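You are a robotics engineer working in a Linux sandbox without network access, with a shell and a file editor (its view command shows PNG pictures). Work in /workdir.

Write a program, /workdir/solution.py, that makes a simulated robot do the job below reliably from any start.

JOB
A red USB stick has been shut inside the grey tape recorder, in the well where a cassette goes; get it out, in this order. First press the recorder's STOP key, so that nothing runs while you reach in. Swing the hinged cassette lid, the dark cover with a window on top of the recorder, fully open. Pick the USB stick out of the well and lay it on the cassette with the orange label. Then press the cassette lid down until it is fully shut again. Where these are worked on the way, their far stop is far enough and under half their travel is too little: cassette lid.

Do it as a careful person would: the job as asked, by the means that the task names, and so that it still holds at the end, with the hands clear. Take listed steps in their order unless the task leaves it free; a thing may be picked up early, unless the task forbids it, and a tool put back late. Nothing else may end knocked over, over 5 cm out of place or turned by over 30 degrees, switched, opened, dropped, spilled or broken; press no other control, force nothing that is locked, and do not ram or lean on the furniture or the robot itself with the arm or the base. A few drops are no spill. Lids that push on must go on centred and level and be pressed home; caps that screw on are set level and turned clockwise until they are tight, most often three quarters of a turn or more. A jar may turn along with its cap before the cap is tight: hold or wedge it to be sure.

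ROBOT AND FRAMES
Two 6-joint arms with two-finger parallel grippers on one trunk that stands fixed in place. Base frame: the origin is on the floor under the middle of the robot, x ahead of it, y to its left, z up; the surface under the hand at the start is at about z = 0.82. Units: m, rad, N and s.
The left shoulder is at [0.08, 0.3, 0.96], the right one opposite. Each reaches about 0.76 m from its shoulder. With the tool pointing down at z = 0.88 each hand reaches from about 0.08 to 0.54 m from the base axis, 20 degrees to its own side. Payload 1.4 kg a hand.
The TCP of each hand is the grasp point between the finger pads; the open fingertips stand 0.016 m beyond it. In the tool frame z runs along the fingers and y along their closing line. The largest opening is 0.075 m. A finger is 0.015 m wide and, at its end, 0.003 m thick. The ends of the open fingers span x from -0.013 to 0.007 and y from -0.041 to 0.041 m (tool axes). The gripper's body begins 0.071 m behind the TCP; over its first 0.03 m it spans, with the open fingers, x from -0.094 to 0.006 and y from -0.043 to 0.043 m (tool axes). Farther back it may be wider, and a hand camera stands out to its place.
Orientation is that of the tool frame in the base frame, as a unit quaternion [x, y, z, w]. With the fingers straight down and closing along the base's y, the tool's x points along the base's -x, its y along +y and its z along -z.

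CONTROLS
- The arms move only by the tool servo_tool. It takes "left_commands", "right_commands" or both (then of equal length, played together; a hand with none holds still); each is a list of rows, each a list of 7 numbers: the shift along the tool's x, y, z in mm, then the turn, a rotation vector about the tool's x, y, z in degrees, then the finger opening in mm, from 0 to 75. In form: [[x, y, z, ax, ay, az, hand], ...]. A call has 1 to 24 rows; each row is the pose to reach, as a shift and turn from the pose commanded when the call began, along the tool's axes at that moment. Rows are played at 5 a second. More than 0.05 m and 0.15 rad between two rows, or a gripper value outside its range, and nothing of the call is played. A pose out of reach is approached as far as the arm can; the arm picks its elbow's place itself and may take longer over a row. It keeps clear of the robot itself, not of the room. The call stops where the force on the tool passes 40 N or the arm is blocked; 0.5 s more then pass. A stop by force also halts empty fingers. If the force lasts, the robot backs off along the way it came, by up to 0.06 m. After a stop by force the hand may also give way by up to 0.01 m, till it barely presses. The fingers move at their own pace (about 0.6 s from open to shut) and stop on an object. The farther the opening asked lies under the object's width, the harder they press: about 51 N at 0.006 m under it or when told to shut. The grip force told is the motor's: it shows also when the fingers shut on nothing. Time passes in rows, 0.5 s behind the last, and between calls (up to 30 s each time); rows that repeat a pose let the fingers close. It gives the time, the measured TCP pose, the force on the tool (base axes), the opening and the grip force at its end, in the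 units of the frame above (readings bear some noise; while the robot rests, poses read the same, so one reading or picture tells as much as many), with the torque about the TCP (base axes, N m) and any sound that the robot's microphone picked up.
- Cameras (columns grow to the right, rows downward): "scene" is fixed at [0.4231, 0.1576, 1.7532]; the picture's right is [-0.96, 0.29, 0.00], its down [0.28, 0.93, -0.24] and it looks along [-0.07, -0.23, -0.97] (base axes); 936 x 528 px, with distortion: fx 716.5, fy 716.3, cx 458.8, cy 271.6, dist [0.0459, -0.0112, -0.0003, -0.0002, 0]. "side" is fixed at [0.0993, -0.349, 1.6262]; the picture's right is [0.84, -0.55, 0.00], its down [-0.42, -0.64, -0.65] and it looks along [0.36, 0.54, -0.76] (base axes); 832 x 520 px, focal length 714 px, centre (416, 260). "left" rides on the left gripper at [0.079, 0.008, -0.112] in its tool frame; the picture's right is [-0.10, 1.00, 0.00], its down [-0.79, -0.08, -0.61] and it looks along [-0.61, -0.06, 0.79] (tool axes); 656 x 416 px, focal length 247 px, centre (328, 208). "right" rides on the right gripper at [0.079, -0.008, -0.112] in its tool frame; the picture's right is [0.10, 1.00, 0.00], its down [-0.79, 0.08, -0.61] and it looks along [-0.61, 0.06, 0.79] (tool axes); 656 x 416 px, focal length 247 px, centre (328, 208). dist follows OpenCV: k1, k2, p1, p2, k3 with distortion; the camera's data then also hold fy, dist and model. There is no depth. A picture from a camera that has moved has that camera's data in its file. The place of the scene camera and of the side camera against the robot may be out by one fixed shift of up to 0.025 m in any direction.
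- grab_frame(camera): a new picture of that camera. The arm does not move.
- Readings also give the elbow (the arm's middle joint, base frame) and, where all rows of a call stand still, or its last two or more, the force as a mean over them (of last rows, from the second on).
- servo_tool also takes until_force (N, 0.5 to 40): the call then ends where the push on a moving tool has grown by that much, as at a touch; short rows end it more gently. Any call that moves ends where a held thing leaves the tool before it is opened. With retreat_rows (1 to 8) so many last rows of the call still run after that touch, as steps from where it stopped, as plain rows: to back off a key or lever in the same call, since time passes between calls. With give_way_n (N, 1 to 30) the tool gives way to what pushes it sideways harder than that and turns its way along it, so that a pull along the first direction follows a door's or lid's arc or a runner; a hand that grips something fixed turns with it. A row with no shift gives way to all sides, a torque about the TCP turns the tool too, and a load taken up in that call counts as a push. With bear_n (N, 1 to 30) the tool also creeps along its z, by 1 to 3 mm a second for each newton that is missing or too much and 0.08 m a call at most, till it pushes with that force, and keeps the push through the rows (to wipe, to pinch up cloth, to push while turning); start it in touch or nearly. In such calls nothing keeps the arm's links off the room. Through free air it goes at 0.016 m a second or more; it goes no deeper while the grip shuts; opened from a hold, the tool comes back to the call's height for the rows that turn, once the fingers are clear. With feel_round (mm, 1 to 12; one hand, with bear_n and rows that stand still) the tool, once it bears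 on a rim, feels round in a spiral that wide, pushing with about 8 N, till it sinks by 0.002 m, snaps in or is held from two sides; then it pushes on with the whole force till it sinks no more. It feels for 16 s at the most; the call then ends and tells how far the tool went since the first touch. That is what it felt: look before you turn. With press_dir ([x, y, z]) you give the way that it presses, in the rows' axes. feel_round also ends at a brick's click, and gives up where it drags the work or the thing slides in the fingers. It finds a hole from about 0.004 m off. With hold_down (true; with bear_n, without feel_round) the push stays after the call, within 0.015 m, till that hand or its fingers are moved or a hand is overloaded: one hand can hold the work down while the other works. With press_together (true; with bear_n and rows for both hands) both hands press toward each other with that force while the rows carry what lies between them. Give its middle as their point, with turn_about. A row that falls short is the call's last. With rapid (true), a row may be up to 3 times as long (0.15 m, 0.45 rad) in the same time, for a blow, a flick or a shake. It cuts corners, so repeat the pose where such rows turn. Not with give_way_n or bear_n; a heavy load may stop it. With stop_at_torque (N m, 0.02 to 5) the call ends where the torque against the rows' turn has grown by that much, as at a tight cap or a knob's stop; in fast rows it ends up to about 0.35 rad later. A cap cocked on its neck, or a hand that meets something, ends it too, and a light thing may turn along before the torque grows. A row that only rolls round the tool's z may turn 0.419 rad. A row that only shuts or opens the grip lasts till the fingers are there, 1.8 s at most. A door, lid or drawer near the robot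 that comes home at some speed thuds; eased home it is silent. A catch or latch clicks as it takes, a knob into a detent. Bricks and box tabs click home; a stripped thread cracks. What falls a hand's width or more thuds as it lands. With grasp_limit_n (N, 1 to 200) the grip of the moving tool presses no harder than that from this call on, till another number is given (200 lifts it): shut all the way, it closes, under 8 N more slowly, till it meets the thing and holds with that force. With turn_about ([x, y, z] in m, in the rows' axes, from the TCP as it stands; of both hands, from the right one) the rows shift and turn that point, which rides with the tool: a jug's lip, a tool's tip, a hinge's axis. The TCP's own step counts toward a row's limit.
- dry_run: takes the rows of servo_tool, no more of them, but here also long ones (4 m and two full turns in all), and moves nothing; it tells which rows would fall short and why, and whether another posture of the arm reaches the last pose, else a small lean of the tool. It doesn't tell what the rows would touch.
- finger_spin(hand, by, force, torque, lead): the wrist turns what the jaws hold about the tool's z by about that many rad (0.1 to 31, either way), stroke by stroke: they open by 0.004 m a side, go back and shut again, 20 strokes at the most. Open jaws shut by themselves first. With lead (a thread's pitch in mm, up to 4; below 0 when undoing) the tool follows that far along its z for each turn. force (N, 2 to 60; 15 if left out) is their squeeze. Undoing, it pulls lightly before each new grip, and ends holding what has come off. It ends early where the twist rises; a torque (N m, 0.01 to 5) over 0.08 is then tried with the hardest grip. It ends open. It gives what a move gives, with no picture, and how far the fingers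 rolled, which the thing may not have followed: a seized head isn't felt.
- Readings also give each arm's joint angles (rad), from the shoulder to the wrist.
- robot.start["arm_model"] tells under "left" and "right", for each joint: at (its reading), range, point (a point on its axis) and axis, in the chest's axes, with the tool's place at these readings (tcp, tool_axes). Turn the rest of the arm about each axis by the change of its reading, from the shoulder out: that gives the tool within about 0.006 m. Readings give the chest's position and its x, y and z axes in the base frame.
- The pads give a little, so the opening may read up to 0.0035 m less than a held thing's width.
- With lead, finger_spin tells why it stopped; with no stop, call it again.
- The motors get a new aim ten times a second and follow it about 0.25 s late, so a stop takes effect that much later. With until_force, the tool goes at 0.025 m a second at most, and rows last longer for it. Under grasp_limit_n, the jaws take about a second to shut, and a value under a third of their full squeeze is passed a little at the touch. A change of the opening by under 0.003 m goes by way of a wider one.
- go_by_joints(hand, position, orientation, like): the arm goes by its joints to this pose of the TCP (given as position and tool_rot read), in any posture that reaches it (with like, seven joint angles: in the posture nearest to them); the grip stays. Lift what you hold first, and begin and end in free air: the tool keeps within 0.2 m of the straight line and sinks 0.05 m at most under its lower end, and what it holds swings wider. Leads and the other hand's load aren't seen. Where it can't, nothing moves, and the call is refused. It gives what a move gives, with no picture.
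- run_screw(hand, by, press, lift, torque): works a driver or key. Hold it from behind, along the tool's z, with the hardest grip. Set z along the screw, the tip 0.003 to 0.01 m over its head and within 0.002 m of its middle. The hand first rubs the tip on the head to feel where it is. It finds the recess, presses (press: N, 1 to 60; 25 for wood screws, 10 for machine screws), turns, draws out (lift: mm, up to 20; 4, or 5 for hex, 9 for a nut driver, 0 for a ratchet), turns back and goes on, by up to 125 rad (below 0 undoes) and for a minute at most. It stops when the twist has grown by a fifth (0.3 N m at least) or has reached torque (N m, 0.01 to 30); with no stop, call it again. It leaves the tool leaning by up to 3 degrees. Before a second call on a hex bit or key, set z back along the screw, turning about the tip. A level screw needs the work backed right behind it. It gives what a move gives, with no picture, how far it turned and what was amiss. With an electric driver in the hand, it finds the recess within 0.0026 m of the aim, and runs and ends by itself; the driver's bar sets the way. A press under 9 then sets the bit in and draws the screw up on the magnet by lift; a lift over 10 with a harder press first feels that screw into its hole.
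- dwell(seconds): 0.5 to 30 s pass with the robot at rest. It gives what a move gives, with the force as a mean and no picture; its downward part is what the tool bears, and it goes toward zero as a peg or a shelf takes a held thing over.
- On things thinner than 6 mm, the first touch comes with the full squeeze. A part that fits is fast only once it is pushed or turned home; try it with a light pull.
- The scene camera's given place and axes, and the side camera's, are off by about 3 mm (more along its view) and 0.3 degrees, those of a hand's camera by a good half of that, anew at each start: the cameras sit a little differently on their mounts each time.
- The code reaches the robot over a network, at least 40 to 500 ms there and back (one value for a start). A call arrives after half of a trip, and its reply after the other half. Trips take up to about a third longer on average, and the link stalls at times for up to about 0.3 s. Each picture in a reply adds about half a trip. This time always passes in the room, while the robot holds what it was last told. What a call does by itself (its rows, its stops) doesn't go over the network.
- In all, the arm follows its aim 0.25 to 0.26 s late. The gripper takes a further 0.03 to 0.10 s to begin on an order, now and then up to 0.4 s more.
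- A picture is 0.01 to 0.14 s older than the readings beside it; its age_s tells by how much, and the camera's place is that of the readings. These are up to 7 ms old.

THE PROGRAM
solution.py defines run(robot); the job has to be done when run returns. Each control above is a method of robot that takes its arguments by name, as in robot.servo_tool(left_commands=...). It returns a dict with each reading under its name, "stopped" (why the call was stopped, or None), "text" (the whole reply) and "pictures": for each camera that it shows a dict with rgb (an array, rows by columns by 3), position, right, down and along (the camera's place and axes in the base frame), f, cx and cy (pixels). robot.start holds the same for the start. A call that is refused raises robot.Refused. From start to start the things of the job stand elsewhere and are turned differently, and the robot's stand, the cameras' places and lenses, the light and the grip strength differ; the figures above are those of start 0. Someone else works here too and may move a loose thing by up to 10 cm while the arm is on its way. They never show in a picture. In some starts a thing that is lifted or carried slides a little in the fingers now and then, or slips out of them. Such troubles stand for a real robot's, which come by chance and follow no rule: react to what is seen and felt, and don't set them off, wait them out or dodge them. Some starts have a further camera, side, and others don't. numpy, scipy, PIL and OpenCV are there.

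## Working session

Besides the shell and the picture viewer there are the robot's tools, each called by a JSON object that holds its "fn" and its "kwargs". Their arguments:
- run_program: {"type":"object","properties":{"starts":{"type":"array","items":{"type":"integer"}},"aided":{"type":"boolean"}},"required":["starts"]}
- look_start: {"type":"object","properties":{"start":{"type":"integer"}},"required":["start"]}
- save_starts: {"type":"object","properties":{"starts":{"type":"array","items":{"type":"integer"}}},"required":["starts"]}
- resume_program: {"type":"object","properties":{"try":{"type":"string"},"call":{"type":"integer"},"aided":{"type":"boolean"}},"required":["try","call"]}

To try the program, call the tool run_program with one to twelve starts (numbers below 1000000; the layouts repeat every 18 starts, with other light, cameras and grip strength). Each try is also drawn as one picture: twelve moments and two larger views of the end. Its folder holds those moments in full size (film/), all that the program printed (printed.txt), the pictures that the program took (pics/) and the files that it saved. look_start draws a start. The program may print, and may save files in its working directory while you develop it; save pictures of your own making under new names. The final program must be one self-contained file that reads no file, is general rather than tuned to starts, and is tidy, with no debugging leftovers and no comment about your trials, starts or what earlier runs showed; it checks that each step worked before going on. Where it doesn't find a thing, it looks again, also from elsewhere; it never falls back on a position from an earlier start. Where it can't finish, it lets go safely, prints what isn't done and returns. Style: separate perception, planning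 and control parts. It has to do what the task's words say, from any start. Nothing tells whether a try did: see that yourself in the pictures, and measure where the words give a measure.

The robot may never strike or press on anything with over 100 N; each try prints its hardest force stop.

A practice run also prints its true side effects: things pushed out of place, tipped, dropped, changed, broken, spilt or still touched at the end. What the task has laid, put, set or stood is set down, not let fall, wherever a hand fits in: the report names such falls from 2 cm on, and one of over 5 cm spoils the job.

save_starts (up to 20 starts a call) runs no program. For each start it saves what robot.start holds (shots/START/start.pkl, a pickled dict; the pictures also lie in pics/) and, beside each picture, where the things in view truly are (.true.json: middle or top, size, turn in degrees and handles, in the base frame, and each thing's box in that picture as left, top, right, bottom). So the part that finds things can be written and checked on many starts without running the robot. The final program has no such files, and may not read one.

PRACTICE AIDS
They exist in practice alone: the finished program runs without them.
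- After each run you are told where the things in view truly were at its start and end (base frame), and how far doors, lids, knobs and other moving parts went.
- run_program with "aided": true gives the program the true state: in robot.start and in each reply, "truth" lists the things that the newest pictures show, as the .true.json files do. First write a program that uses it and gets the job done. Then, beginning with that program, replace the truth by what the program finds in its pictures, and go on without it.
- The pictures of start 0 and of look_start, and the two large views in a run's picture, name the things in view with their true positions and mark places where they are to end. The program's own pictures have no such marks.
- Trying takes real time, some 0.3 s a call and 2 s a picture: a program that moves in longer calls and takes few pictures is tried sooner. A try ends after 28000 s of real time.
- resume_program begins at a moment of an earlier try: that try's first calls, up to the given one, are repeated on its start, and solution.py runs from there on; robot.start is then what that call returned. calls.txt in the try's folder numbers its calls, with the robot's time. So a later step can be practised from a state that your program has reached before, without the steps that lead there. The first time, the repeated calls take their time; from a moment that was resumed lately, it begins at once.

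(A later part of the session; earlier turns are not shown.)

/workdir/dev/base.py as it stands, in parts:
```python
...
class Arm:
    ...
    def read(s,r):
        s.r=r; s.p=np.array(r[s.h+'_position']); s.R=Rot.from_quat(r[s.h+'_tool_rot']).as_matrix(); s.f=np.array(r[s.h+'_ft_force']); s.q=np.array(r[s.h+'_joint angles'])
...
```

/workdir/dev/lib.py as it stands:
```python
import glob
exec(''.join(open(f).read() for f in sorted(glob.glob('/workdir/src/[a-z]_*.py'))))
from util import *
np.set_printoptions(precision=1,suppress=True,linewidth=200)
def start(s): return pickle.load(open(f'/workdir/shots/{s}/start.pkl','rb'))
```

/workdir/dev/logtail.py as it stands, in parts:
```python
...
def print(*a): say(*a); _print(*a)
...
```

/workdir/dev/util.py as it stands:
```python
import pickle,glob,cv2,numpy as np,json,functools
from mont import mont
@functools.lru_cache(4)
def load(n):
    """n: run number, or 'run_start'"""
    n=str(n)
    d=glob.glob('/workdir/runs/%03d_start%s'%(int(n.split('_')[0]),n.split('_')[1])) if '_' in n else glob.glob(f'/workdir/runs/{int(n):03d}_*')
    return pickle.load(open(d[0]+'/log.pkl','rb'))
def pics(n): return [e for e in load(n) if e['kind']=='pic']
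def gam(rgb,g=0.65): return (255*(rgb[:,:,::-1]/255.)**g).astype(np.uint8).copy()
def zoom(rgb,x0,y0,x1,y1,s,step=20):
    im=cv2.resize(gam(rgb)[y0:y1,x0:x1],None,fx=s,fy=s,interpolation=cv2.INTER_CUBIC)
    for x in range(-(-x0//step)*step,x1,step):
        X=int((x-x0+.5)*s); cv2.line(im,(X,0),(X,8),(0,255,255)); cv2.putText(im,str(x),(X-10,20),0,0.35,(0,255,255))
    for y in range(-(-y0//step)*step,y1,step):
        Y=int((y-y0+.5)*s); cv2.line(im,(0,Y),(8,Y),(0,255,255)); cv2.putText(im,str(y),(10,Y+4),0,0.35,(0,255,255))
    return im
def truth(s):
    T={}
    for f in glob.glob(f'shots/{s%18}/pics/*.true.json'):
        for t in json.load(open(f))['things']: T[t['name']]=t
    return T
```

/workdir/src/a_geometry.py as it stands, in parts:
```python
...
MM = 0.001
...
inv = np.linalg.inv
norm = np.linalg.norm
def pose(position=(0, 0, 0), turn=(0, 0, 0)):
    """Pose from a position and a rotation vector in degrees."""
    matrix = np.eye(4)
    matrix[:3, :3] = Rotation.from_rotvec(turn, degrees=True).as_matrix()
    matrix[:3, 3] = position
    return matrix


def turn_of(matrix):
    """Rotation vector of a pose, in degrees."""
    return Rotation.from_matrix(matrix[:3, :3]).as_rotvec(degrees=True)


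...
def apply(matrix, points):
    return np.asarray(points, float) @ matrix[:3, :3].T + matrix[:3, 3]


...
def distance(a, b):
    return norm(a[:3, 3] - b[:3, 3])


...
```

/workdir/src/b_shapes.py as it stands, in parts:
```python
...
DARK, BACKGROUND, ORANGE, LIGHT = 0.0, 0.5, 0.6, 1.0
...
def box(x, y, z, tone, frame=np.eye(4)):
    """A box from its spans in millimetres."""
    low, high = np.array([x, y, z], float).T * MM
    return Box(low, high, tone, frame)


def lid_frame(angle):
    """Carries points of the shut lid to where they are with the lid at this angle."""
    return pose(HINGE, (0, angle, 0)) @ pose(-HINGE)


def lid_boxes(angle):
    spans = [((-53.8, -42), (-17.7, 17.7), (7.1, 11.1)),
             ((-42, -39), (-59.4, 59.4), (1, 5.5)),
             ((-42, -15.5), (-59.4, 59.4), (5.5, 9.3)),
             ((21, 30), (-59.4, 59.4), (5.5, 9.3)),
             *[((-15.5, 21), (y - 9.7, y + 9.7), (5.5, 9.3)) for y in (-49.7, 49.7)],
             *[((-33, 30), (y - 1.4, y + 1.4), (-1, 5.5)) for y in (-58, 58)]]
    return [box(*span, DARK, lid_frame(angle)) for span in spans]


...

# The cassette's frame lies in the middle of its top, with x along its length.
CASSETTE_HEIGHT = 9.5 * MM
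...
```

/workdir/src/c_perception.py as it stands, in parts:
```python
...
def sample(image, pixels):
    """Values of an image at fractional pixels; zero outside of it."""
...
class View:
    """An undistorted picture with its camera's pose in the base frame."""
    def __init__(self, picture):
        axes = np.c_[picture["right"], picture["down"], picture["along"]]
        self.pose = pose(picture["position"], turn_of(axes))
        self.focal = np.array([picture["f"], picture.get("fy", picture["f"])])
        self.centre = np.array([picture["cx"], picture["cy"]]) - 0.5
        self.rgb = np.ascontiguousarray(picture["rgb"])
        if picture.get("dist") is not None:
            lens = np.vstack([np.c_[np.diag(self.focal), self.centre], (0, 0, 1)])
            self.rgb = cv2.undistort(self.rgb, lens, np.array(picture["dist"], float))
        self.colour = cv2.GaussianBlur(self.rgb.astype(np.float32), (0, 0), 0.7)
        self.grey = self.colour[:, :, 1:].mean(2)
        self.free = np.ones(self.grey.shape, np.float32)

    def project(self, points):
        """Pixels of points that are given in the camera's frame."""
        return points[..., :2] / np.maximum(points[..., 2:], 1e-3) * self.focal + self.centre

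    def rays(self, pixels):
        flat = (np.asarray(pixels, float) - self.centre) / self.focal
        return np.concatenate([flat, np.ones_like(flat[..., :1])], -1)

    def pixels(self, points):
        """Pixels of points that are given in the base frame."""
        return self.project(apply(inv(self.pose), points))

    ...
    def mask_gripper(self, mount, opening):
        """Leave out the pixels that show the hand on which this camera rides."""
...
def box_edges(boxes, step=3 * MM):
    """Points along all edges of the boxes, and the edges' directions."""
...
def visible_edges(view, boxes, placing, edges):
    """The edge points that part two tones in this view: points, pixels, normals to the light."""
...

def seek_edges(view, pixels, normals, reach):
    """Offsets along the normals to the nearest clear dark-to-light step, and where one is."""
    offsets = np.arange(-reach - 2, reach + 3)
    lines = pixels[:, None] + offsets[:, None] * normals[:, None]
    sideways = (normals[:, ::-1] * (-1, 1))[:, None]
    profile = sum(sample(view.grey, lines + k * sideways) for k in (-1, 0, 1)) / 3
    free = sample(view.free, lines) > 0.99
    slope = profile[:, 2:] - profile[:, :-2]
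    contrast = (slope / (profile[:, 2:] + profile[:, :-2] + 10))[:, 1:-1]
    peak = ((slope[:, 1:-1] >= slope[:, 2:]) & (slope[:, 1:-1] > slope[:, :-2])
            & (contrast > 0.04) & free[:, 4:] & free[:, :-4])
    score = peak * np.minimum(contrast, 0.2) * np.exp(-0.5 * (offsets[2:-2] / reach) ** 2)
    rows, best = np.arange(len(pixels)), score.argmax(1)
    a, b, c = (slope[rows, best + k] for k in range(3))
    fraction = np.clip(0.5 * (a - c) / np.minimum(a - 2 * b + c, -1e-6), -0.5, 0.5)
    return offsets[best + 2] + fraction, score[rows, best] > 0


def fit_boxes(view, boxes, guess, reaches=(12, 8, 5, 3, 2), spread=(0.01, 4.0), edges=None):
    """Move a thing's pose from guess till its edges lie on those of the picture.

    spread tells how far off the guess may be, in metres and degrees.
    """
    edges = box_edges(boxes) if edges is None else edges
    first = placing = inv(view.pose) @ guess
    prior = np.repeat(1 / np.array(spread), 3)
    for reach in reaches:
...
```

View /workdir/dev/m1.png

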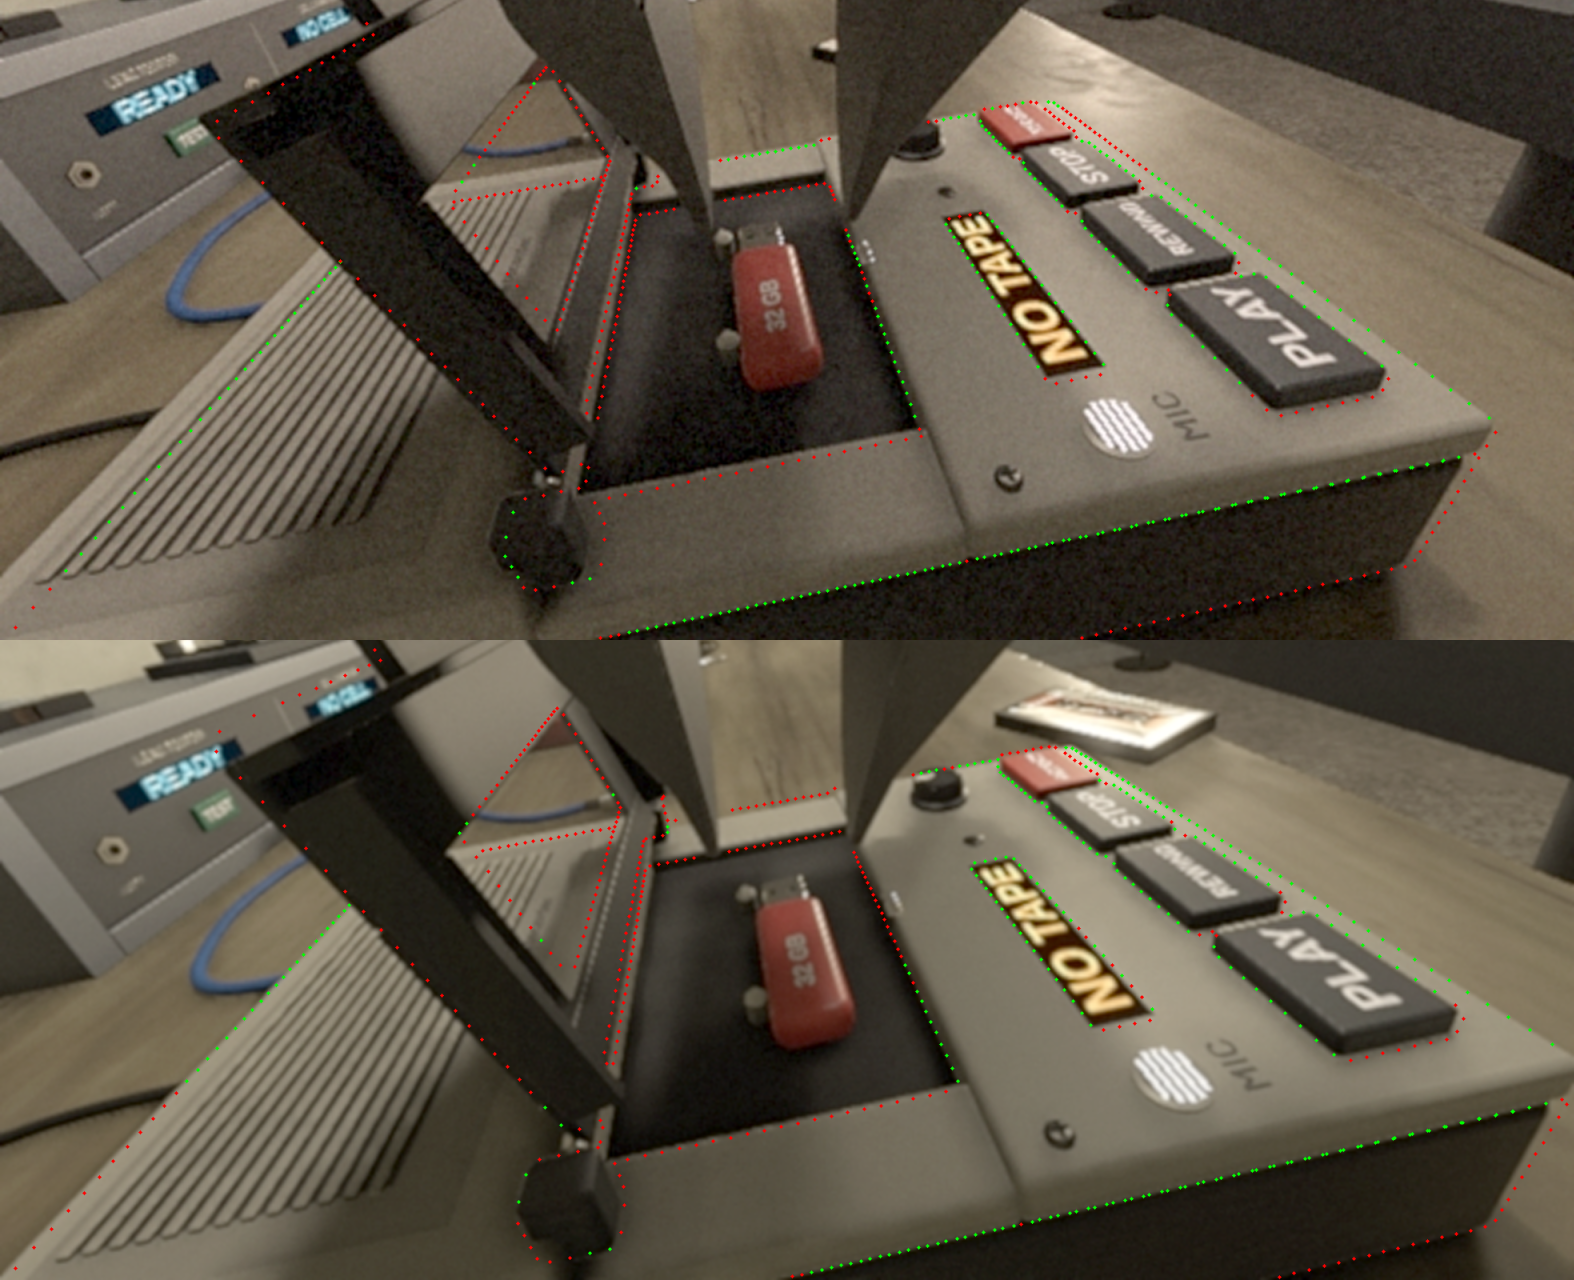

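```bash
cd /workdir/dev && cat > ba.py <<'E'
from lib import *
import sys
S=pickle.load(open('s1.pkl','rb'))+pickle.load(open('s2.pkl','rb'))
P0=dict(bx=129.8,by=74.3,bz=-43,seam=-7.3,tx=129.8,ty=74.3,wx0=-35,wx1=35,wy=54.3,sz=-1.5,fz=-7.3,dx0=-74.4,dx1=-61.9,dy0=-9.8,dy1=49.7,dz=.8,kx0=-117.5,kx1=-96.5,kw=14.2,kz=6,hx0=26.5,hx1=38.5,hy0=61,hy1=69,hz=12,
 tabx=-53.8,taby=17.7,tabz0=7.1,tabz1=11.1,rim=-42,ly=59.4,lipz=1,lz0=5.5,lz1=9.3,win0=-15.5,win1=21,winy=40,back=30,rx0=-33,ry1=59.4,rz=-1,bias=0,k1=0)
names=list(P0); p0=np.array([P0[k] for k in names],float); p=p0.copy()
sig=np.array([dict(k1=float(sys.argv[1]),bias=float(sys.argv[2]),kz=.05).get(k,.5) for k in names])
def build(p,ang):
    g=dict(zip(names,p)); G=type('G',(),g)
    body=[box((-G.bx,G.bx),(-G.by,G.by),(G.bz,G.seam),DARK),box((G.dx0,G.dx1),(G.dy0,G.dy1),(0,G.dz),DARK),
     box((-G.tx,G.wx0),(-G.ty,G.ty),(G.seam,0),LIGHT),box((G.wx1,G.tx),(-G.ty,G.ty),(G.seam,0),LIGHT),
     box((G.wx0,G.wx1),(-G.ty,-G.wy),(G.seam,G.sz),LIGHT),box((G.wx0,G.wx1),(G.wy,G.ty),(G.seam,G.sz),LIGHT),
     *[box((G.kx0,G.kx1),(y-G.kw,y+G.kw),(0,G.kz),DARK) for y in(-51,-17,17,51)],
     box((G.hx0,G.hx1),(G.hy0,G.hy1),(G.sz,G.hz),DARK),box((G.hx0,G.hx1),(-G.hy1,-G.hy0),(G.sz,G.hz),DARK),
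     box((G.wx0,G.wx1),(-G.wy,-G.wy+.05),(G.seam,G.sz),DARK),box((G.wx0,G.wx1),(G.wy-.05,G.wy),(G.seam,G.sz),DARK)]
    sp=[((G.tabx,G.rim),(-G.taby,G.taby),(G.tabz0,G.tabz1)),((G.rim,G.rim+3),(-G.ly,G.ly),(G.lipz,G.lz0)),((G.rim,G.win0),(-G.ly,G.ly),(G.lz0,G.lz1)),((G.win1,G.back),(-G.ly,G.ly),(G.lz0,G.lz1)),
      ((G.win0,G.win1),(G.winy,G.ly),(G.lz0,G.lz1)),((G.win0,G.win1),(-G.ly,-G.winy),(G.lz0,G.lz1)),((G.rx0,G.back),(G.ry1-2.8,G.ry1),(G.rz,G.lz0)),((G.rx0,G.back),(-G.ry1,-G.ry1+2.8),(G.rz,G.lz0))]
    return body+[box(*s,DARK,lid_frame(ang)) for s in sp]
SH=[]
for b in build(p0,0):
    pts,_=box_edges([b._replace(frame=np.eye(4))]); SH.append((pts-b.low)/(b.high-b.low))
isl=np.concatenate([np.full(len(s),i>=14) for i,s in enumerate(SH)])
def pts_of(B): return np.vstack([apply(b.frame,b.low+s*(b.high-b.low)) for b,s in zip(B,SH)])
V=[]
for e in S:
    v=View(e['c']); v.mask_gripper(e['mount'],e['opening']); del v.colour; V.append(v)
def proj(v,pl,X,p):
    c=apply(pl,X); f=c[:,:2]/c[:,2:]
    return f*(1+0.01*p[-1]*(f*f).sum(1,keepdims=True))*v.focal+v.centre
for reach in(4,4,3,3,3,2,2,2,2):
    H=np.diag(1/sig**2); b=(p0-p)/sig**2; keep=[]; sh={}
    for e,v in zip(S,V):
        B=build(p,e['ang']); X=pts_of(B); D=box_edges(build(p0,e['ang']))[1]; pl=e['placing']
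        X1,px,nr=visible_edges(v,B,pl,(X,D))
        from scipy.spatial import cKDTree
        idx=cKDTree(X).query(X1)[1]
        px=proj(v,pl,X1,p)+p[-2]*nr
        off,fo=seek_edges(v,px,nr,reach); w=fo/(1+(off/(0.3*reach))**2)*0.5
        sh.setdefault(e['key'],[]).append([(fo&(abs(off)<1))[isl[idx]==k].mean() for k in(0,1)])
        base=(px*nr).sum(1); A=[];C=[]
        for k in range(6):
            d=np.zeros(6); d[k]=0.01; A.append((((proj(v,pl@pose(d[:3]*MM,d[3:]),X1,p)+p[-2]*nr)*nr).sum(1)-base)/0.01)
        for k in range(len(p)):
            q=p.copy(); q[k]+=0.01; C.append((((proj(v,pl,pts_of(build(q,e['ang']))[idx],q)+q[-2]*nr)*nr).sum(1)-base)/0.01)
        A=np.array(A).T*w[:,None]; C=np.array(C).T*w[:,None]; r=off*w
        Ai=np.linalg.pinv(A); Cp=C-A@(Ai@C); H+=Cp.T@Cp; b+=Cp.T@r; keep.append((Ai,C,r))
    dp=np.linalg.solve(H,b); p+=dp
    for e,(Ai,C,r) in zip(S,keep):
        d=Ai@(r-C@dp); e['placing']=e['placing']@pose(d[:3]*MM,d[3:])
    print(reach,{k:np.round(np.nanmean(x,0),2).tolist() for k,x in sh.items()})
print(', '.join('%s %.1f>%.2f'%(k,a,c) for k,a,c in zip(names,p0,p)))
pickle.dump(S,open(sys.argv[3],'wb'))
E
export OMP_NUM_THREADS=1 OPENBLAS_NUM_THREADS=1; (python3 ba.py 1 1 sa.pkl > o1.txt 2>&1 & python3 ba.py 0.0001 1 sb.pkl > o2.txt 2>&1; wait); sed -n '1p;8,$p' o1.txt; tail -2 o2.txt
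```

```text
4 {(0, 4): [0.86, 0.83], (0, 0): [0.84, 0.76], (0, 3): [0.73, 0.45], (1, 4): [0.6, 0.62], (1, 3): [0.66, 0.41], (3, 4): [0.63, 0.51], (3, 2): [0.59, 0.16], (3, 0): [0.6, 0.3]}
2 {(0, 4): [0.86, 0.79], (0, 0): [0.9, 0.76], (0, 3): [0.77, 0.76], (1, 4): [0.78, 0.9], (1, 3): [0.68, 0.66], (3, 4): [0.85, 0.51], (3, 2): [0.75, 0.34], (3, 0): [0.69, 0.43]}
2 {(0, 4): [0.86, 0.78], (0, 0): [0.9, 0.76], (0, 3): [0.77, 0.76], (1, 4): [0.78, 0.89], (1, 3): [0.68, 0.65], (3, 4): [0.86, 0.51], (3, 2): [0.75, 0.34], (3, 0): [0.69, 0.42]}
bx 129.8>130.14, by 74.3>73.55, bz -43.0>-44.19, seam -7.3>-7.66, tx 129.8>130.14, ty 74.3>74.46, wx0 -35.0>-36.52, wx1 35.0>34.61, wy 54.3>53.29, sz -1.5>-2.74, fz -7.3>-7.30, dx0 -74.4>-74.79, dx1 -61.9>-62.22, dy0 -9.8>-9.83, dy1 49.7>49.79, dz 0.8>1.27, kx0 -117.5>-118.05, kx1 -96.5>-96.94, kw 14.2>14.28, kz 6.0>5.94, hx0 26.5>27.04, hx1 38.5>37.92, hy0 61.0>61.73, hy1 69.0>68.99, hz 12.0>11.80, tabx -53.8>-54.28, taby 17.7>17.75, tabz0 7.1>6.88, tabz1 11.1>11.52, rim -42.0>-42.71, ly 59.4>59.72, lipz 1.0>-0.01, lz0 5.5>5.84, lz1 9.3>8.64, win0 -15.5>-15.17, win1 21.0>22.18, winy 40.0>39.94, back 30.0>30.96, rx0 -33.0>-32.90, ry1 59.4>59.36, rz -1.0>-0.88, bias 0.0>-0.26, k1 0.0>0.02
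2 {(0, 4): [0.86, 0.78], (0, 0): [0.9, 0.76], (0, 3): [0.77, 0.76], (1, 4): [0.78, 0.9], (1, 3): [0.68, 0.65], (3, 4): [0.86, 0.51], (3, 2): [0.75, 0.34], (3, 0): [0.69, 0.42]}
bx 129.8>130.14, by 74.3>73.56, bz -43.0>-44.19, seam -7.3>-7.65, tx 129.8>130.15, ty 74.3>74.46, wx0 -35.0>-36.52, wx1 35.0>34.60, wy 54.3>53.29, sz -1.5>-2.74, fz -7.3>-7.30, dx0 -74.4>-74.79, dx1 -61.9>-62.22, dy0 -9.8>-9.83, dy1 49.7>49.79, dz 0.8>1.27, kx0 -117.5>-118.05, kx1 -96.5>-96.94, kw 14.2>14.29, kz 6.0>5.94, hx0 26.5>27.04, hx1 38.5>37.92, hy0 61.0>61.73, hy1 69.0>68.99, hz 12.0>11.80, tabx -53.8>-54.28, taby 17.7>17.75, tabz0 7.1>6.88, tabz1 11.1>11.51, rim -42.0>-42.71, ly 59.4>59.72, lipz 1.0>-0.01, lz0 5.5>5.84, lz1 9.3>8.65, win0 -15.5>-15.16, win1 21.0>22.18, winy 40.0>39.94, back 30.0>30.96, rx0 -33.0>-32.90, ry1 59.4>59.36, rz -1.0>-0.88, bias 0.0>-0.26, k1 0.0>0.00
```

```bash
cd /workdir && python3 - <<'E'
import re
p='src/b_shapes.py'; s=open(p).read()
a=s.index('def lid_boxes'); b=s.index("# The cassette's frame")
s=s[:a]+'''def mirrored(x, y, z):
    """These spans and their mirror image in y."""
    return [(x, y, z), (x, (-y[1], -y[0]), z)]


def lid_boxes(angle):
    spans = [((-54.3, -42.6), (-17.7, 17.7), (6.9, 11.5)),  # tab
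             ((-42.6, -39.6), (-59.6, 59.6), (0, 5.8)),
             ((-42.6, -15.2), (-59.6, 59.6), (5.8, 8.7)),
             ((22.2, 31), (-59.6, 59.6), (5.8, 8.7)),
             *mirrored((-15.2, 22.2), (40, 59.6), (5.8, 8.7)),
             *mirrored((-33, 31), (56.6, 59.4), (-0.9, 5.8))]
    return [box(*span, DARK, lid_frame(angle)) for span in spans]


BODY_BOXES = [
    box((-130, 130), (-73.5, 73.5), (-44.2, -7.7), DARK),
    box((-130, -36.5), (-74.5, 74.5), (-7.7, 0), LIGHT),
    box((34.6, 130), (-74.5, 74.5), (-7.7, 0), LIGHT),
    *[box(*span, LIGHT) for span in mirrored((-36.5, 34.6), (53.3, 74.5), (-7.7, -2.7))],
    *[box(*span, DARK) for span in mirrored((-36.5, 34.6), (53.25, 53.3), (-7.7, -2.7))],
    *[box(*span, DARK) for span in mirrored((27, 38), (61.7, 69), (-2.7, 11.8))],  # hinges
    *[box((-118, -97), (y - 14.2, y + 14.2), (0, 5.9), DARK) for y in (-51, -17, 17, 51)],  # keys
    box((-74.8, -62.2), (-9.8, 49.8), (0, 1.2), DARK),  # display
]

'''+s[b:]
open(p,'w').write(s)
p='src/c_perception.py'; s=open(p).read()
a=s.index('def seek_edges'); b=s.index('def fit_boxes')
s=s[:a]+'''CAP=0.3
def seek_edges(view, pixels, normals, reach):
    """Offsets along the normals to the nearest clear dark-to-light step, and where one is.

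    The wider the reach, the more the picture is blurred, so that lettering doesn't mislead.
    """
    stride = max(1, reach // 4)
    steps = np.arange(-(reach // stride) - 2, reach // stride + 3)
    lines = pixels[:, None] + stride * steps[:, None] * normals[:, None]
    sideways = stride * (normals[:, ::-1] * (-1, 1))[:, None]
    profile = sum(sample(view.blurred(stride), lines + k * sideways) for k in (-1, 0, 1)) / 3
    free = sample(view.free, lines) > 0.99
    slope = profile[:, 2:] - profile[:, :-2]
    contrast = (slope / (profile[:, 2:] + profile[:, :-2] + 10))[:, 1:-1]
    peak = ((slope[:, 1:-1] >= slope[:, 2:]) & (slope[:, 1:-1] > slope[:, :-2])
            & (contrast > 0.04) & free[:, 4:] & free[:, :-4])
    score = peak * np.minimum(contrast, CAP) * np.exp(-0.5 * (steps[2:-2] / steps[-3]) ** 2)
    rows, best = np.arange(len(pixels)), score.argmax(1)
    a, b, c = (slope[rows, best + k] for k in range(3))
    fraction = np.clip(0.5 * (a - c) / np.minimum(a - 2 * b + c, -1e-6), -0.5, 0.5)
    return stride * (steps[best + 2] + fraction), score[rows, best] > 0


'''+s[b:]
s=s.replace('''        self.free = np.ones(self.grey.shape, np.float32)

''','''        self.free = np.ones(self.grey.shape, np.float32)
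        self._blurs = {1: self.grey}

    def blurred(self, width):
        if width not in self._blurs:
            self._blurs[width] = cv2.GaussianBlur(self.grey, (0, 0), 0.6 * width)
        return self._blurs[width]

''')
open(p,'w').write(s)
E
cd dev; cat > t24.py <<'E'
from lib import *
import lib,sys,time
S=pickle.load(open('sb.pkl','rb'))[::2]
E=box_edges(BODY_BOXES)
for spec in sys.argv[1:]:
    reaches,cap,spread=eval(spec); lib.CAP=cap; rng=np.random.default_rng(0); res={}; t0=time.time(); n=0
    for e in S:
        v=View(e['c']); v.pose=e['R']@inv(e['placing']); v.mask_gripper(e['mount'],e['opening']); tool=v.pose@inv(e['mount']); piv=pose(tool[:3,3])
        for k in range(5):
            g=piv@pose(rng.normal(0,.007,3),rng.normal(0,2.5,3))@inv(piv)@e['R']
            f=fit_boxes(v,BODY_BOXES+lid_boxes(e['ang']),g,reaches,spread,edges=E); n+=1
            d=e['R']@inv(f.pose)@tool; res.setdefault(e['key'],[]).append(distance(d,tool)<.0025 and norm(turn_of(d@inv(tool)))<1.5)
    print(spec,'%.2fs'%((time.time()-t0)/n),{k:round(float(np.mean(x)),2) for k,x in sorted(res.items())},round(np.mean(sum(res.values(),[])),2),flush=True)
E
export OMP_NUM_THREADS=1 OPENBLAS_NUM_THREADS=1
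(python3 t24.py "(12,8,5,3,2),.2,(.01,4)" "(24,24,16,16,12,8,5,3,2),.2,(.01,4)" "(24,24,16,16,12,8,5,3,2),.4,(.01,4)" > o1.txt & python3 t24.py "(40,32,24,24,16,12,8,5,3,2),.3,(.01,4)" "(40,32,24,24,16,12,8,5,3,2),.3,(.004,1)"  "(32,32,24,24,16,16,12,12,8,8,5,3,2),.3,(.01,3)"> o2.txt; wait); cat o1.txt o2.txt
```

```text
(12,8,5,3,2),.2,(.01,4) 0.08s {(0, 0): 0.5, (0, 3): 0.33, (0, 4): 0.5, (1, 3): 0.13, (1, 4): 0.53, (3, 2): 0.28, (3, 4): 0.67} 0.42
(24,24,16,16,12,8,5,3,2),.2,(.01,4) 0.16s {(0, 0): 0.93, (0, 3): 0.57, (0, 4): 0.73, (1, 3): 0.73, (1, 4): 0.77, (3, 2): 0.76, (3, 4): 0.83} 0.76
(24,24,16,16,12,8,5,3,2),.4,(.01,4) 0.14s {(0, 0): 0.97, (0, 3): 0.67, (0, 4): 0.77, (1, 3): 0.77, (1, 4): 0.8, (3, 2): 0.8, (3, 4): 0.87} 0.8
(40,32,24,24,16,12,8,5,3,2),.3,(.01,4) 0.17s {(0, 0): 0.97, (0, 3): 0.77, (0, 4): 0.8, (1, 3): 0.8, (1, 4): 0.8, (3, 2): 0.8, (3, 4): 0.93} 0.84
(40,32,24,24,16,12,8,5,3,2),.3,(.004,1) 0.17s {(0, 0): 0.43, (0, 3): 0.23, (0, 4): 0.3, (1, 3): 0.27, (1, 4): 0.37, (3, 2): 0.16, (3, 4): 0.47} 0.32
(32,32,24,24,16,16,12,12,8,8,5,3,2),.3,(.01,3) 0.19s {(0, 0): 0.97, (0, 3): 0.73, (0, 4): 0.83, (1, 3): 0.77, (1, 4): 0.83, (3, 2): 0.76, (3, 4): 0.93} 0.83
```

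```bash
cd /workdir/dev; export OMP_NUM_THREADS=1 OPENBLAS_NUM_THREADS=1
(python3 t24.py "(40,32,24,24,16,12,8,5,3,2),.4,(.03,4)" "(40,32,24,24,16,12,8,5,3,2),.4,(.03,10)" "(40,32,24,24,16,12,8,5,3,2),.4,(.1,30)" > o1.txt & python3 t24.py "(48,40,32,24,24,16,16,12,8,5,3,2),.4,(.05,8)" "(32,24,24,16,16,12,8,5,3,2),.4,(.05,8)"  "(40,32,24,24,16,12,8,5,3,2),1,(.05,8)"> o2.txt; wait); cat o1.txt o2.txt
```

```text
(40,32,24,24,16,12,8,5,3,2),.4,(.03,4) 0.15s {(0, 0): 0.97, (0, 3): 0.8, (0, 4): 0.77, (1, 3): 0.8, (1, 4): 0.8, (3, 2): 0.8, (3, 4): 0.93} 0.84
(40,32,24,24,16,12,8,5,3,2),.4,(.03,10) 0.15s {(0, 0): 0.97, (0, 3): 0.83, (0, 4): 0.8, (1, 3): 0.63, (1, 4): 0.8, (3, 2): 0.8, (3, 4): 0.9} 0.82
(40,32,24,24,16,12,8,5,3,2),.4,(.1,30) 0.15s {(0, 0): 0.97, (0, 3): 0.73, (0, 4): 0.83, (1, 3): 0.5, (1, 4): 0.8, (3, 2): 0.8, (3, 4): 0.9} 0.79
(48,40,32,24,24,16,16,12,8,5,3,2),.4,(.05,8) 0.18s {(0, 0): 1.0, (0, 3): 0.73, (0, 4): 0.83, (1, 3): 0.73, (1, 4): 0.87, (3, 2): 0.8, (3, 4): 0.87} 0.83
(32,24,24,16,16,12,8,5,3,2),.4,(.05,8) 0.15s {(0, 0): 0.97, (0, 3): 0.77, (0, 4): 0.8, (1, 3): 0.63, (1, 4): 0.8, (3, 2): 0.76, (3, 4): 0.87} 0.8
(40,32,24,24,16,12,8,5,3,2),1,(.05,8) 0.15s {(0, 0): 0.97, (0, 3): 0.83, (0, 4): 0.8, (1, 3): 0.7, (1, 4): 0.8, (3, 2): 0.8, (3, 4): 0.9} 0.83
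```

```bash
cd /workdir/dev; export OMP_NUM_THREADS=1 OPENBLAS_NUM_THREADS=1; sed -i 's/^CAP=0.3$//; s/np.minimum(contrast, CAP)/np.minimum(contrast, 0.4)/' ../src/c_perception.py
cat > t25.py <<'E'
from lib import *
import lib,sys,time
S=pickle.load(open('sb.pkl','rb'))[int(sys.argv[1])::2]
E=box_edges(BODY_BOXES); rng=np.random.default_rng(0)
for e in S:
    v=View(e['c']); v.pose=e['R']@inv(e['placing']); v.mask_gripper(e['mount'],e['opening']); tool=v.pose@inv(e['mount']); piv=pose(tool[:3,3]); out=[]; bad=0
    for k in range(5):
        g=piv@pose(rng.normal(0,.007,3),rng.normal(0,2.5,3))@inv(piv)@e['R']
        f=fit_boxes(v,BODY_BOXES+lid_boxes(e['ang']),g,(40,32,24,24,16,12,8,5,3,2),(.03,4),edges=E)
        d=e['R']@inv(f.pose)@tool; bad+=not(distance(d,tool)<.0025 and norm(turn_of(d@inv(tool)))<1.5)
        out.append('%.2f/%.1fmm/%.1f'%(f.share,distance(d,tool)*1000,norm(turn_of(d@inv(tool)))))
    if bad: print(e['run'],e['n'],e['key'],'%.2f'%fit_boxes(v,BODY_BOXES+lid_boxes(e['ang']),e['R'],(2,),edges=E).share,'|',*out)
E
(python3 t25.py 0 > o1.txt & python3 t25.py 1 > o2.txt; wait); cat o1.txt o2.txt | sort
```

```text
6_19 2 (0, 4) 0.85 | 0.86/0.6mm/0.1 0.34/32.5mm/3.4 0.49/15.1mm/1.9 0.86/0.6mm/0.1 0.86/0.6mm/0.1
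6_19 4 (0, 3) 0.73 | 0.73/0.5mm/0.2 0.73/0.6mm/0.3 0.72/0.5mm/0.2 0.26/32.6mm/1.8 0.73/0.5mm/0.2
6_19 5 (1, 4) 0.74 | 0.75/1.1mm/0.8 0.74/1.2mm/0.9 0.73/0.4mm/0.3 0.33/30.7mm/3.2 0.74/1.1mm/0.8
6_19 6 (1, 3) 0.69 | 0.70/0.4mm/0.2 0.29/36.2mm/1.9 0.30/36.2mm/2.0 0.70/0.4mm/0.2 0.47/10.5mm/5.6
6_19 7 (3, 4) 0.85 | 0.84/0.3mm/0.2 0.33/27.1mm/1.8 0.36/26.6mm/1.3 0.85/0.3mm/0.2 0.84/0.5mm/0.2
6_20 2 (0, 4) 0.84 | 0.84/0.3mm/0.1 0.84/0.3mm/0.1 0.84/0.3mm/0.1 0.53/15.1mm/1.9 0.84/0.3mm/0.1
6_20 5 (0, 3) 0.75 | 0.75/0.5mm/0.1 0.75/0.5mm/0.2 0.76/0.6mm/0.3 0.35/13.0mm/1.5 0.48/7.8mm/4.1
6_20 6 (1, 4) 0.74 | 0.76/1.0mm/0.6 0.76/0.4mm/0.3 0.76/1.0mm/0.7 0.32/31.6mm/2.9 0.76/1.0mm/0.7
6_20 7 (1, 3) 0.70 | 0.71/0.3mm/0.2 0.70/0.3mm/0.2 0.71/0.3mm/0.2 0.24/28.0mm/1.1 0.69/0.3mm/0.4
6_20 8 (3, 4) 0.81 | 0.82/0.4mm/0.2 0.82/0.4mm/0.1 0.33/23.5mm/7.2 0.81/0.4mm/0.2 0.82/0.4mm/0.2
6_21 2 (0, 4) 0.79 | 0.80/0.3mm/0.1 0.80/0.4mm/0.1 0.80/0.3mm/0.1 0.80/0.3mm/0.1 0.41/22.0mm/4.1
6_21 5 (0, 3) 0.74 | 0.33/30.3mm/2.4 0.74/0.4mm/0.1 0.74/0.4mm/0.2 0.74/0.4mm/0.1 0.74/0.4mm/0.2
6_21 6 (1, 4) 0.76 | 0.76/0.7mm/0.4 0.76/1.0mm/0.7 0.29/17.6mm/7.9 0.76/1.1mm/0.8 0.76/1.1mm/0.8
6_21 7 (1, 3) 0.71 | 0.72/0.4mm/0.2 0.72/0.4mm/0.1 0.36/13.0mm/2.3 0.72/0.4mm/0.1 0.72/0.4mm/0.2
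6_21 8 (3, 4) 0.85 | 0.35/26.1mm/2.7 0.85/0.5mm/0.2 0.85/0.4mm/0.2 0.85/0.4mm/0.2 0.85/0.4mm/0.2
6_22 2 (0, 4) 0.86 | 0.87/0.5mm/0.2 0.87/0.5mm/0.1 0.36/32.2mm/3.5 0.87/0.5mm/0.1 0.87/0.5mm/0.1
6_22 4 (0, 3) 0.73 | 0.74/0.4mm/0.1 0.46/9.3mm/1.2 0.74/0.4mm/0.2 0.73/0.4mm/0.1 0.73/0.4mm/0.1
6_22 7 (3, 4) 0.85 | 0.86/0.3mm/0.1 0.38/26.6mm/2.4 0.85/0.3mm/0.2 0.86/0.3mm/0.1 0.86/0.3mm/0.2
6_22 9 (3, 2) 0.72 | 0.72/0.5mm/0.1 0.72/0.4mm/0.2 0.34/9.5mm/5.0 0.72/0.5mm/0.1 0.72/0.5mm/0.1
6_23 13 (3, 2) 0.48 | 0.67/6.5mm/2.2 0.67/6.5mm/2.3 0.68/6.5mm/2.3 0.67/6.5mm/2.3 0.68/6.5mm/2.3
6_23 2 (0, 4) 0.83 | 0.59/15.4mm/1.9 0.83/0.4mm/0.2 0.42/32.0mm/3.9 0.42/32.0mm/4.0 0.42/31.9mm/3.9
6_23 4 (0, 3) 0.74 | 0.74/0.4mm/0.2 0.74/0.4mm/0.2 0.74/0.4mm/0.2 0.75/0.4mm/0.2 0.44/6.4mm/5.9
6_23 5 (1, 4) 0.67 | 0.72/0.9mm/0.7 0.72/0.9mm/0.7 0.72/0.9mm/0.7 0.72/0.9mm/0.7 0.25/16.1mm/8.0
6_24 4 (0, 3) 0.68 | 0.70/0.5mm/0.2 0.71/0.5mm/0.2 0.70/0.5mm/0.2 0.32/13.1mm/1.5 0.70/0.5mm/0.2
6_24 5 (1, 4) 0.74 | 0.24/18.1mm/7.7 0.75/0.5mm/0.2 0.75/0.5mm/0.2 0.75/0.5mm/0.2 0.75/0.5mm/0.2
6_24 6 (1, 3) 0.60 | 0.62/0.3mm/0.2 0.61/0.3mm/0.2 0.61/0.3mm/0.3 0.36/11.4mm/4.3 0.61/0.3mm/0.2
6_25 2 (0, 4) 0.88 | 0.89/0.7mm/0.1 0.43/32.3mm/3.7 0.90/0.7mm/0.2 0.89/0.7mm/0.1 0.89/0.7mm/0.2
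6_25 6 (1, 4) 0.79 | 0.42/13.4mm/3.6 0.82/0.8mm/0.5 0.38/15.4mm/3.0 0.83/0.8mm/0.5 0.77/1.3mm/0.9
6_25 7 (1, 3) 0.72 | 0.72/0.4mm/0.2 0.72/0.4mm/0.2 0.35/12.0mm/2.5 0.72/0.4mm/0.2 0.53/5.5mm/2.7
6_26 5 (0, 3) 0.71 | 0.37/13.2mm/1.5 0.71/0.3mm/0.1 0.71/0.3mm/0.2 0.37/13.2mm/1.6 0.71/0.3mm/0.1
6_26 7 (1, 3) 0.71 | 0.27/28.4mm/1.3 0.70/0.2mm/0.1 0.71/0.2mm/0.1 0.71/0.3mm/0.1 0.71/0.3mm/0.1
6_26 8 (3, 4) 0.87 | 0.31/26.0mm/3.1 0.86/0.3mm/0.1 0.86/0.2mm/0.1 0.87/0.3mm/0.1 0.87/0.2mm/0.1
6_31 2 (0, 4) 0.88 | 0.88/0.2mm/0.2 0.88/0.3mm/0.2 0.35/33.9mm/3.7 0.49/15.5mm/1.8 0.88/0.3mm/0.2
6_31 4 (0, 3) 0.77 | 0.33/13.2mm/1.3 0.76/0.4mm/0.1 0.33/13.2mm/1.3 0.76/0.4mm/0.1 0.77/0.4mm/0.1
6_31 6 (1, 3) 0.73 | 0.58/7.7mm/3.7 0.73/0.3mm/0.2 0.74/0.3mm/0.2 0.73/0.3mm/0.2 0.59/7.7mm/3.7
6_34 2 (0, 4) 0.88 | 0.56/15.8mm/2.0 0.89/0.6mm/0.3 0.89/0.5mm/0.3 0.88/0.5mm/0.3 0.88/0.5mm/0.2
6_34 3 (0, 0) 0.83 | 0.83/0.5mm/0.3 0.83/0.6mm/0.4 0.84/0.6mm/0.3 0.83/0.5mm/0.3 0.22/32.2mm/5.1
6_34 4 (0, 3) 0.67 | 0.67/0.6mm/0.2 0.67/0.6mm/0.2 0.67/0.6mm/0.2 0.67/0.6mm/0.2 0.34/13.2mm/1.4
6_34 5 (1, 4) 0.71 | 0.71/0.3mm/0.3 0.72/0.3mm/0.3 0.27/22.4mm/11.3 0.72/0.3mm/0.3 0.72/0.3mm/0.3
6_34 6 (1, 3) 0.56 | 0.55/0.3mm/0.6 0.55/0.4mm/0.4 0.27/25.6mm/5.2 0.55/0.3mm/0.5 0.55/0.3mm/0.5
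6_35 4 (0, 3) 0.69 | 0.38/13.2mm/1.5 0.69/0.2mm/0.2 0.67/0.2mm/0.3 0.69/0.2mm/0.2 0.70/0.2mm/0.2
6_35 5 (1, 4) 0.71 | 0.34/28.9mm/1.7 0.75/1.4mm/1.0 0.75/1.4mm/1.0 0.34/28.9mm/1.6 0.71/0.3mm/0.2
6_35 6 (1, 3) 0.73 | 0.32/35.5mm/1.5 0.75/0.2mm/0.2 0.75/0.3mm/0.2 0.33/35.5mm/1.5 0.75/0.2mm/0.2
```

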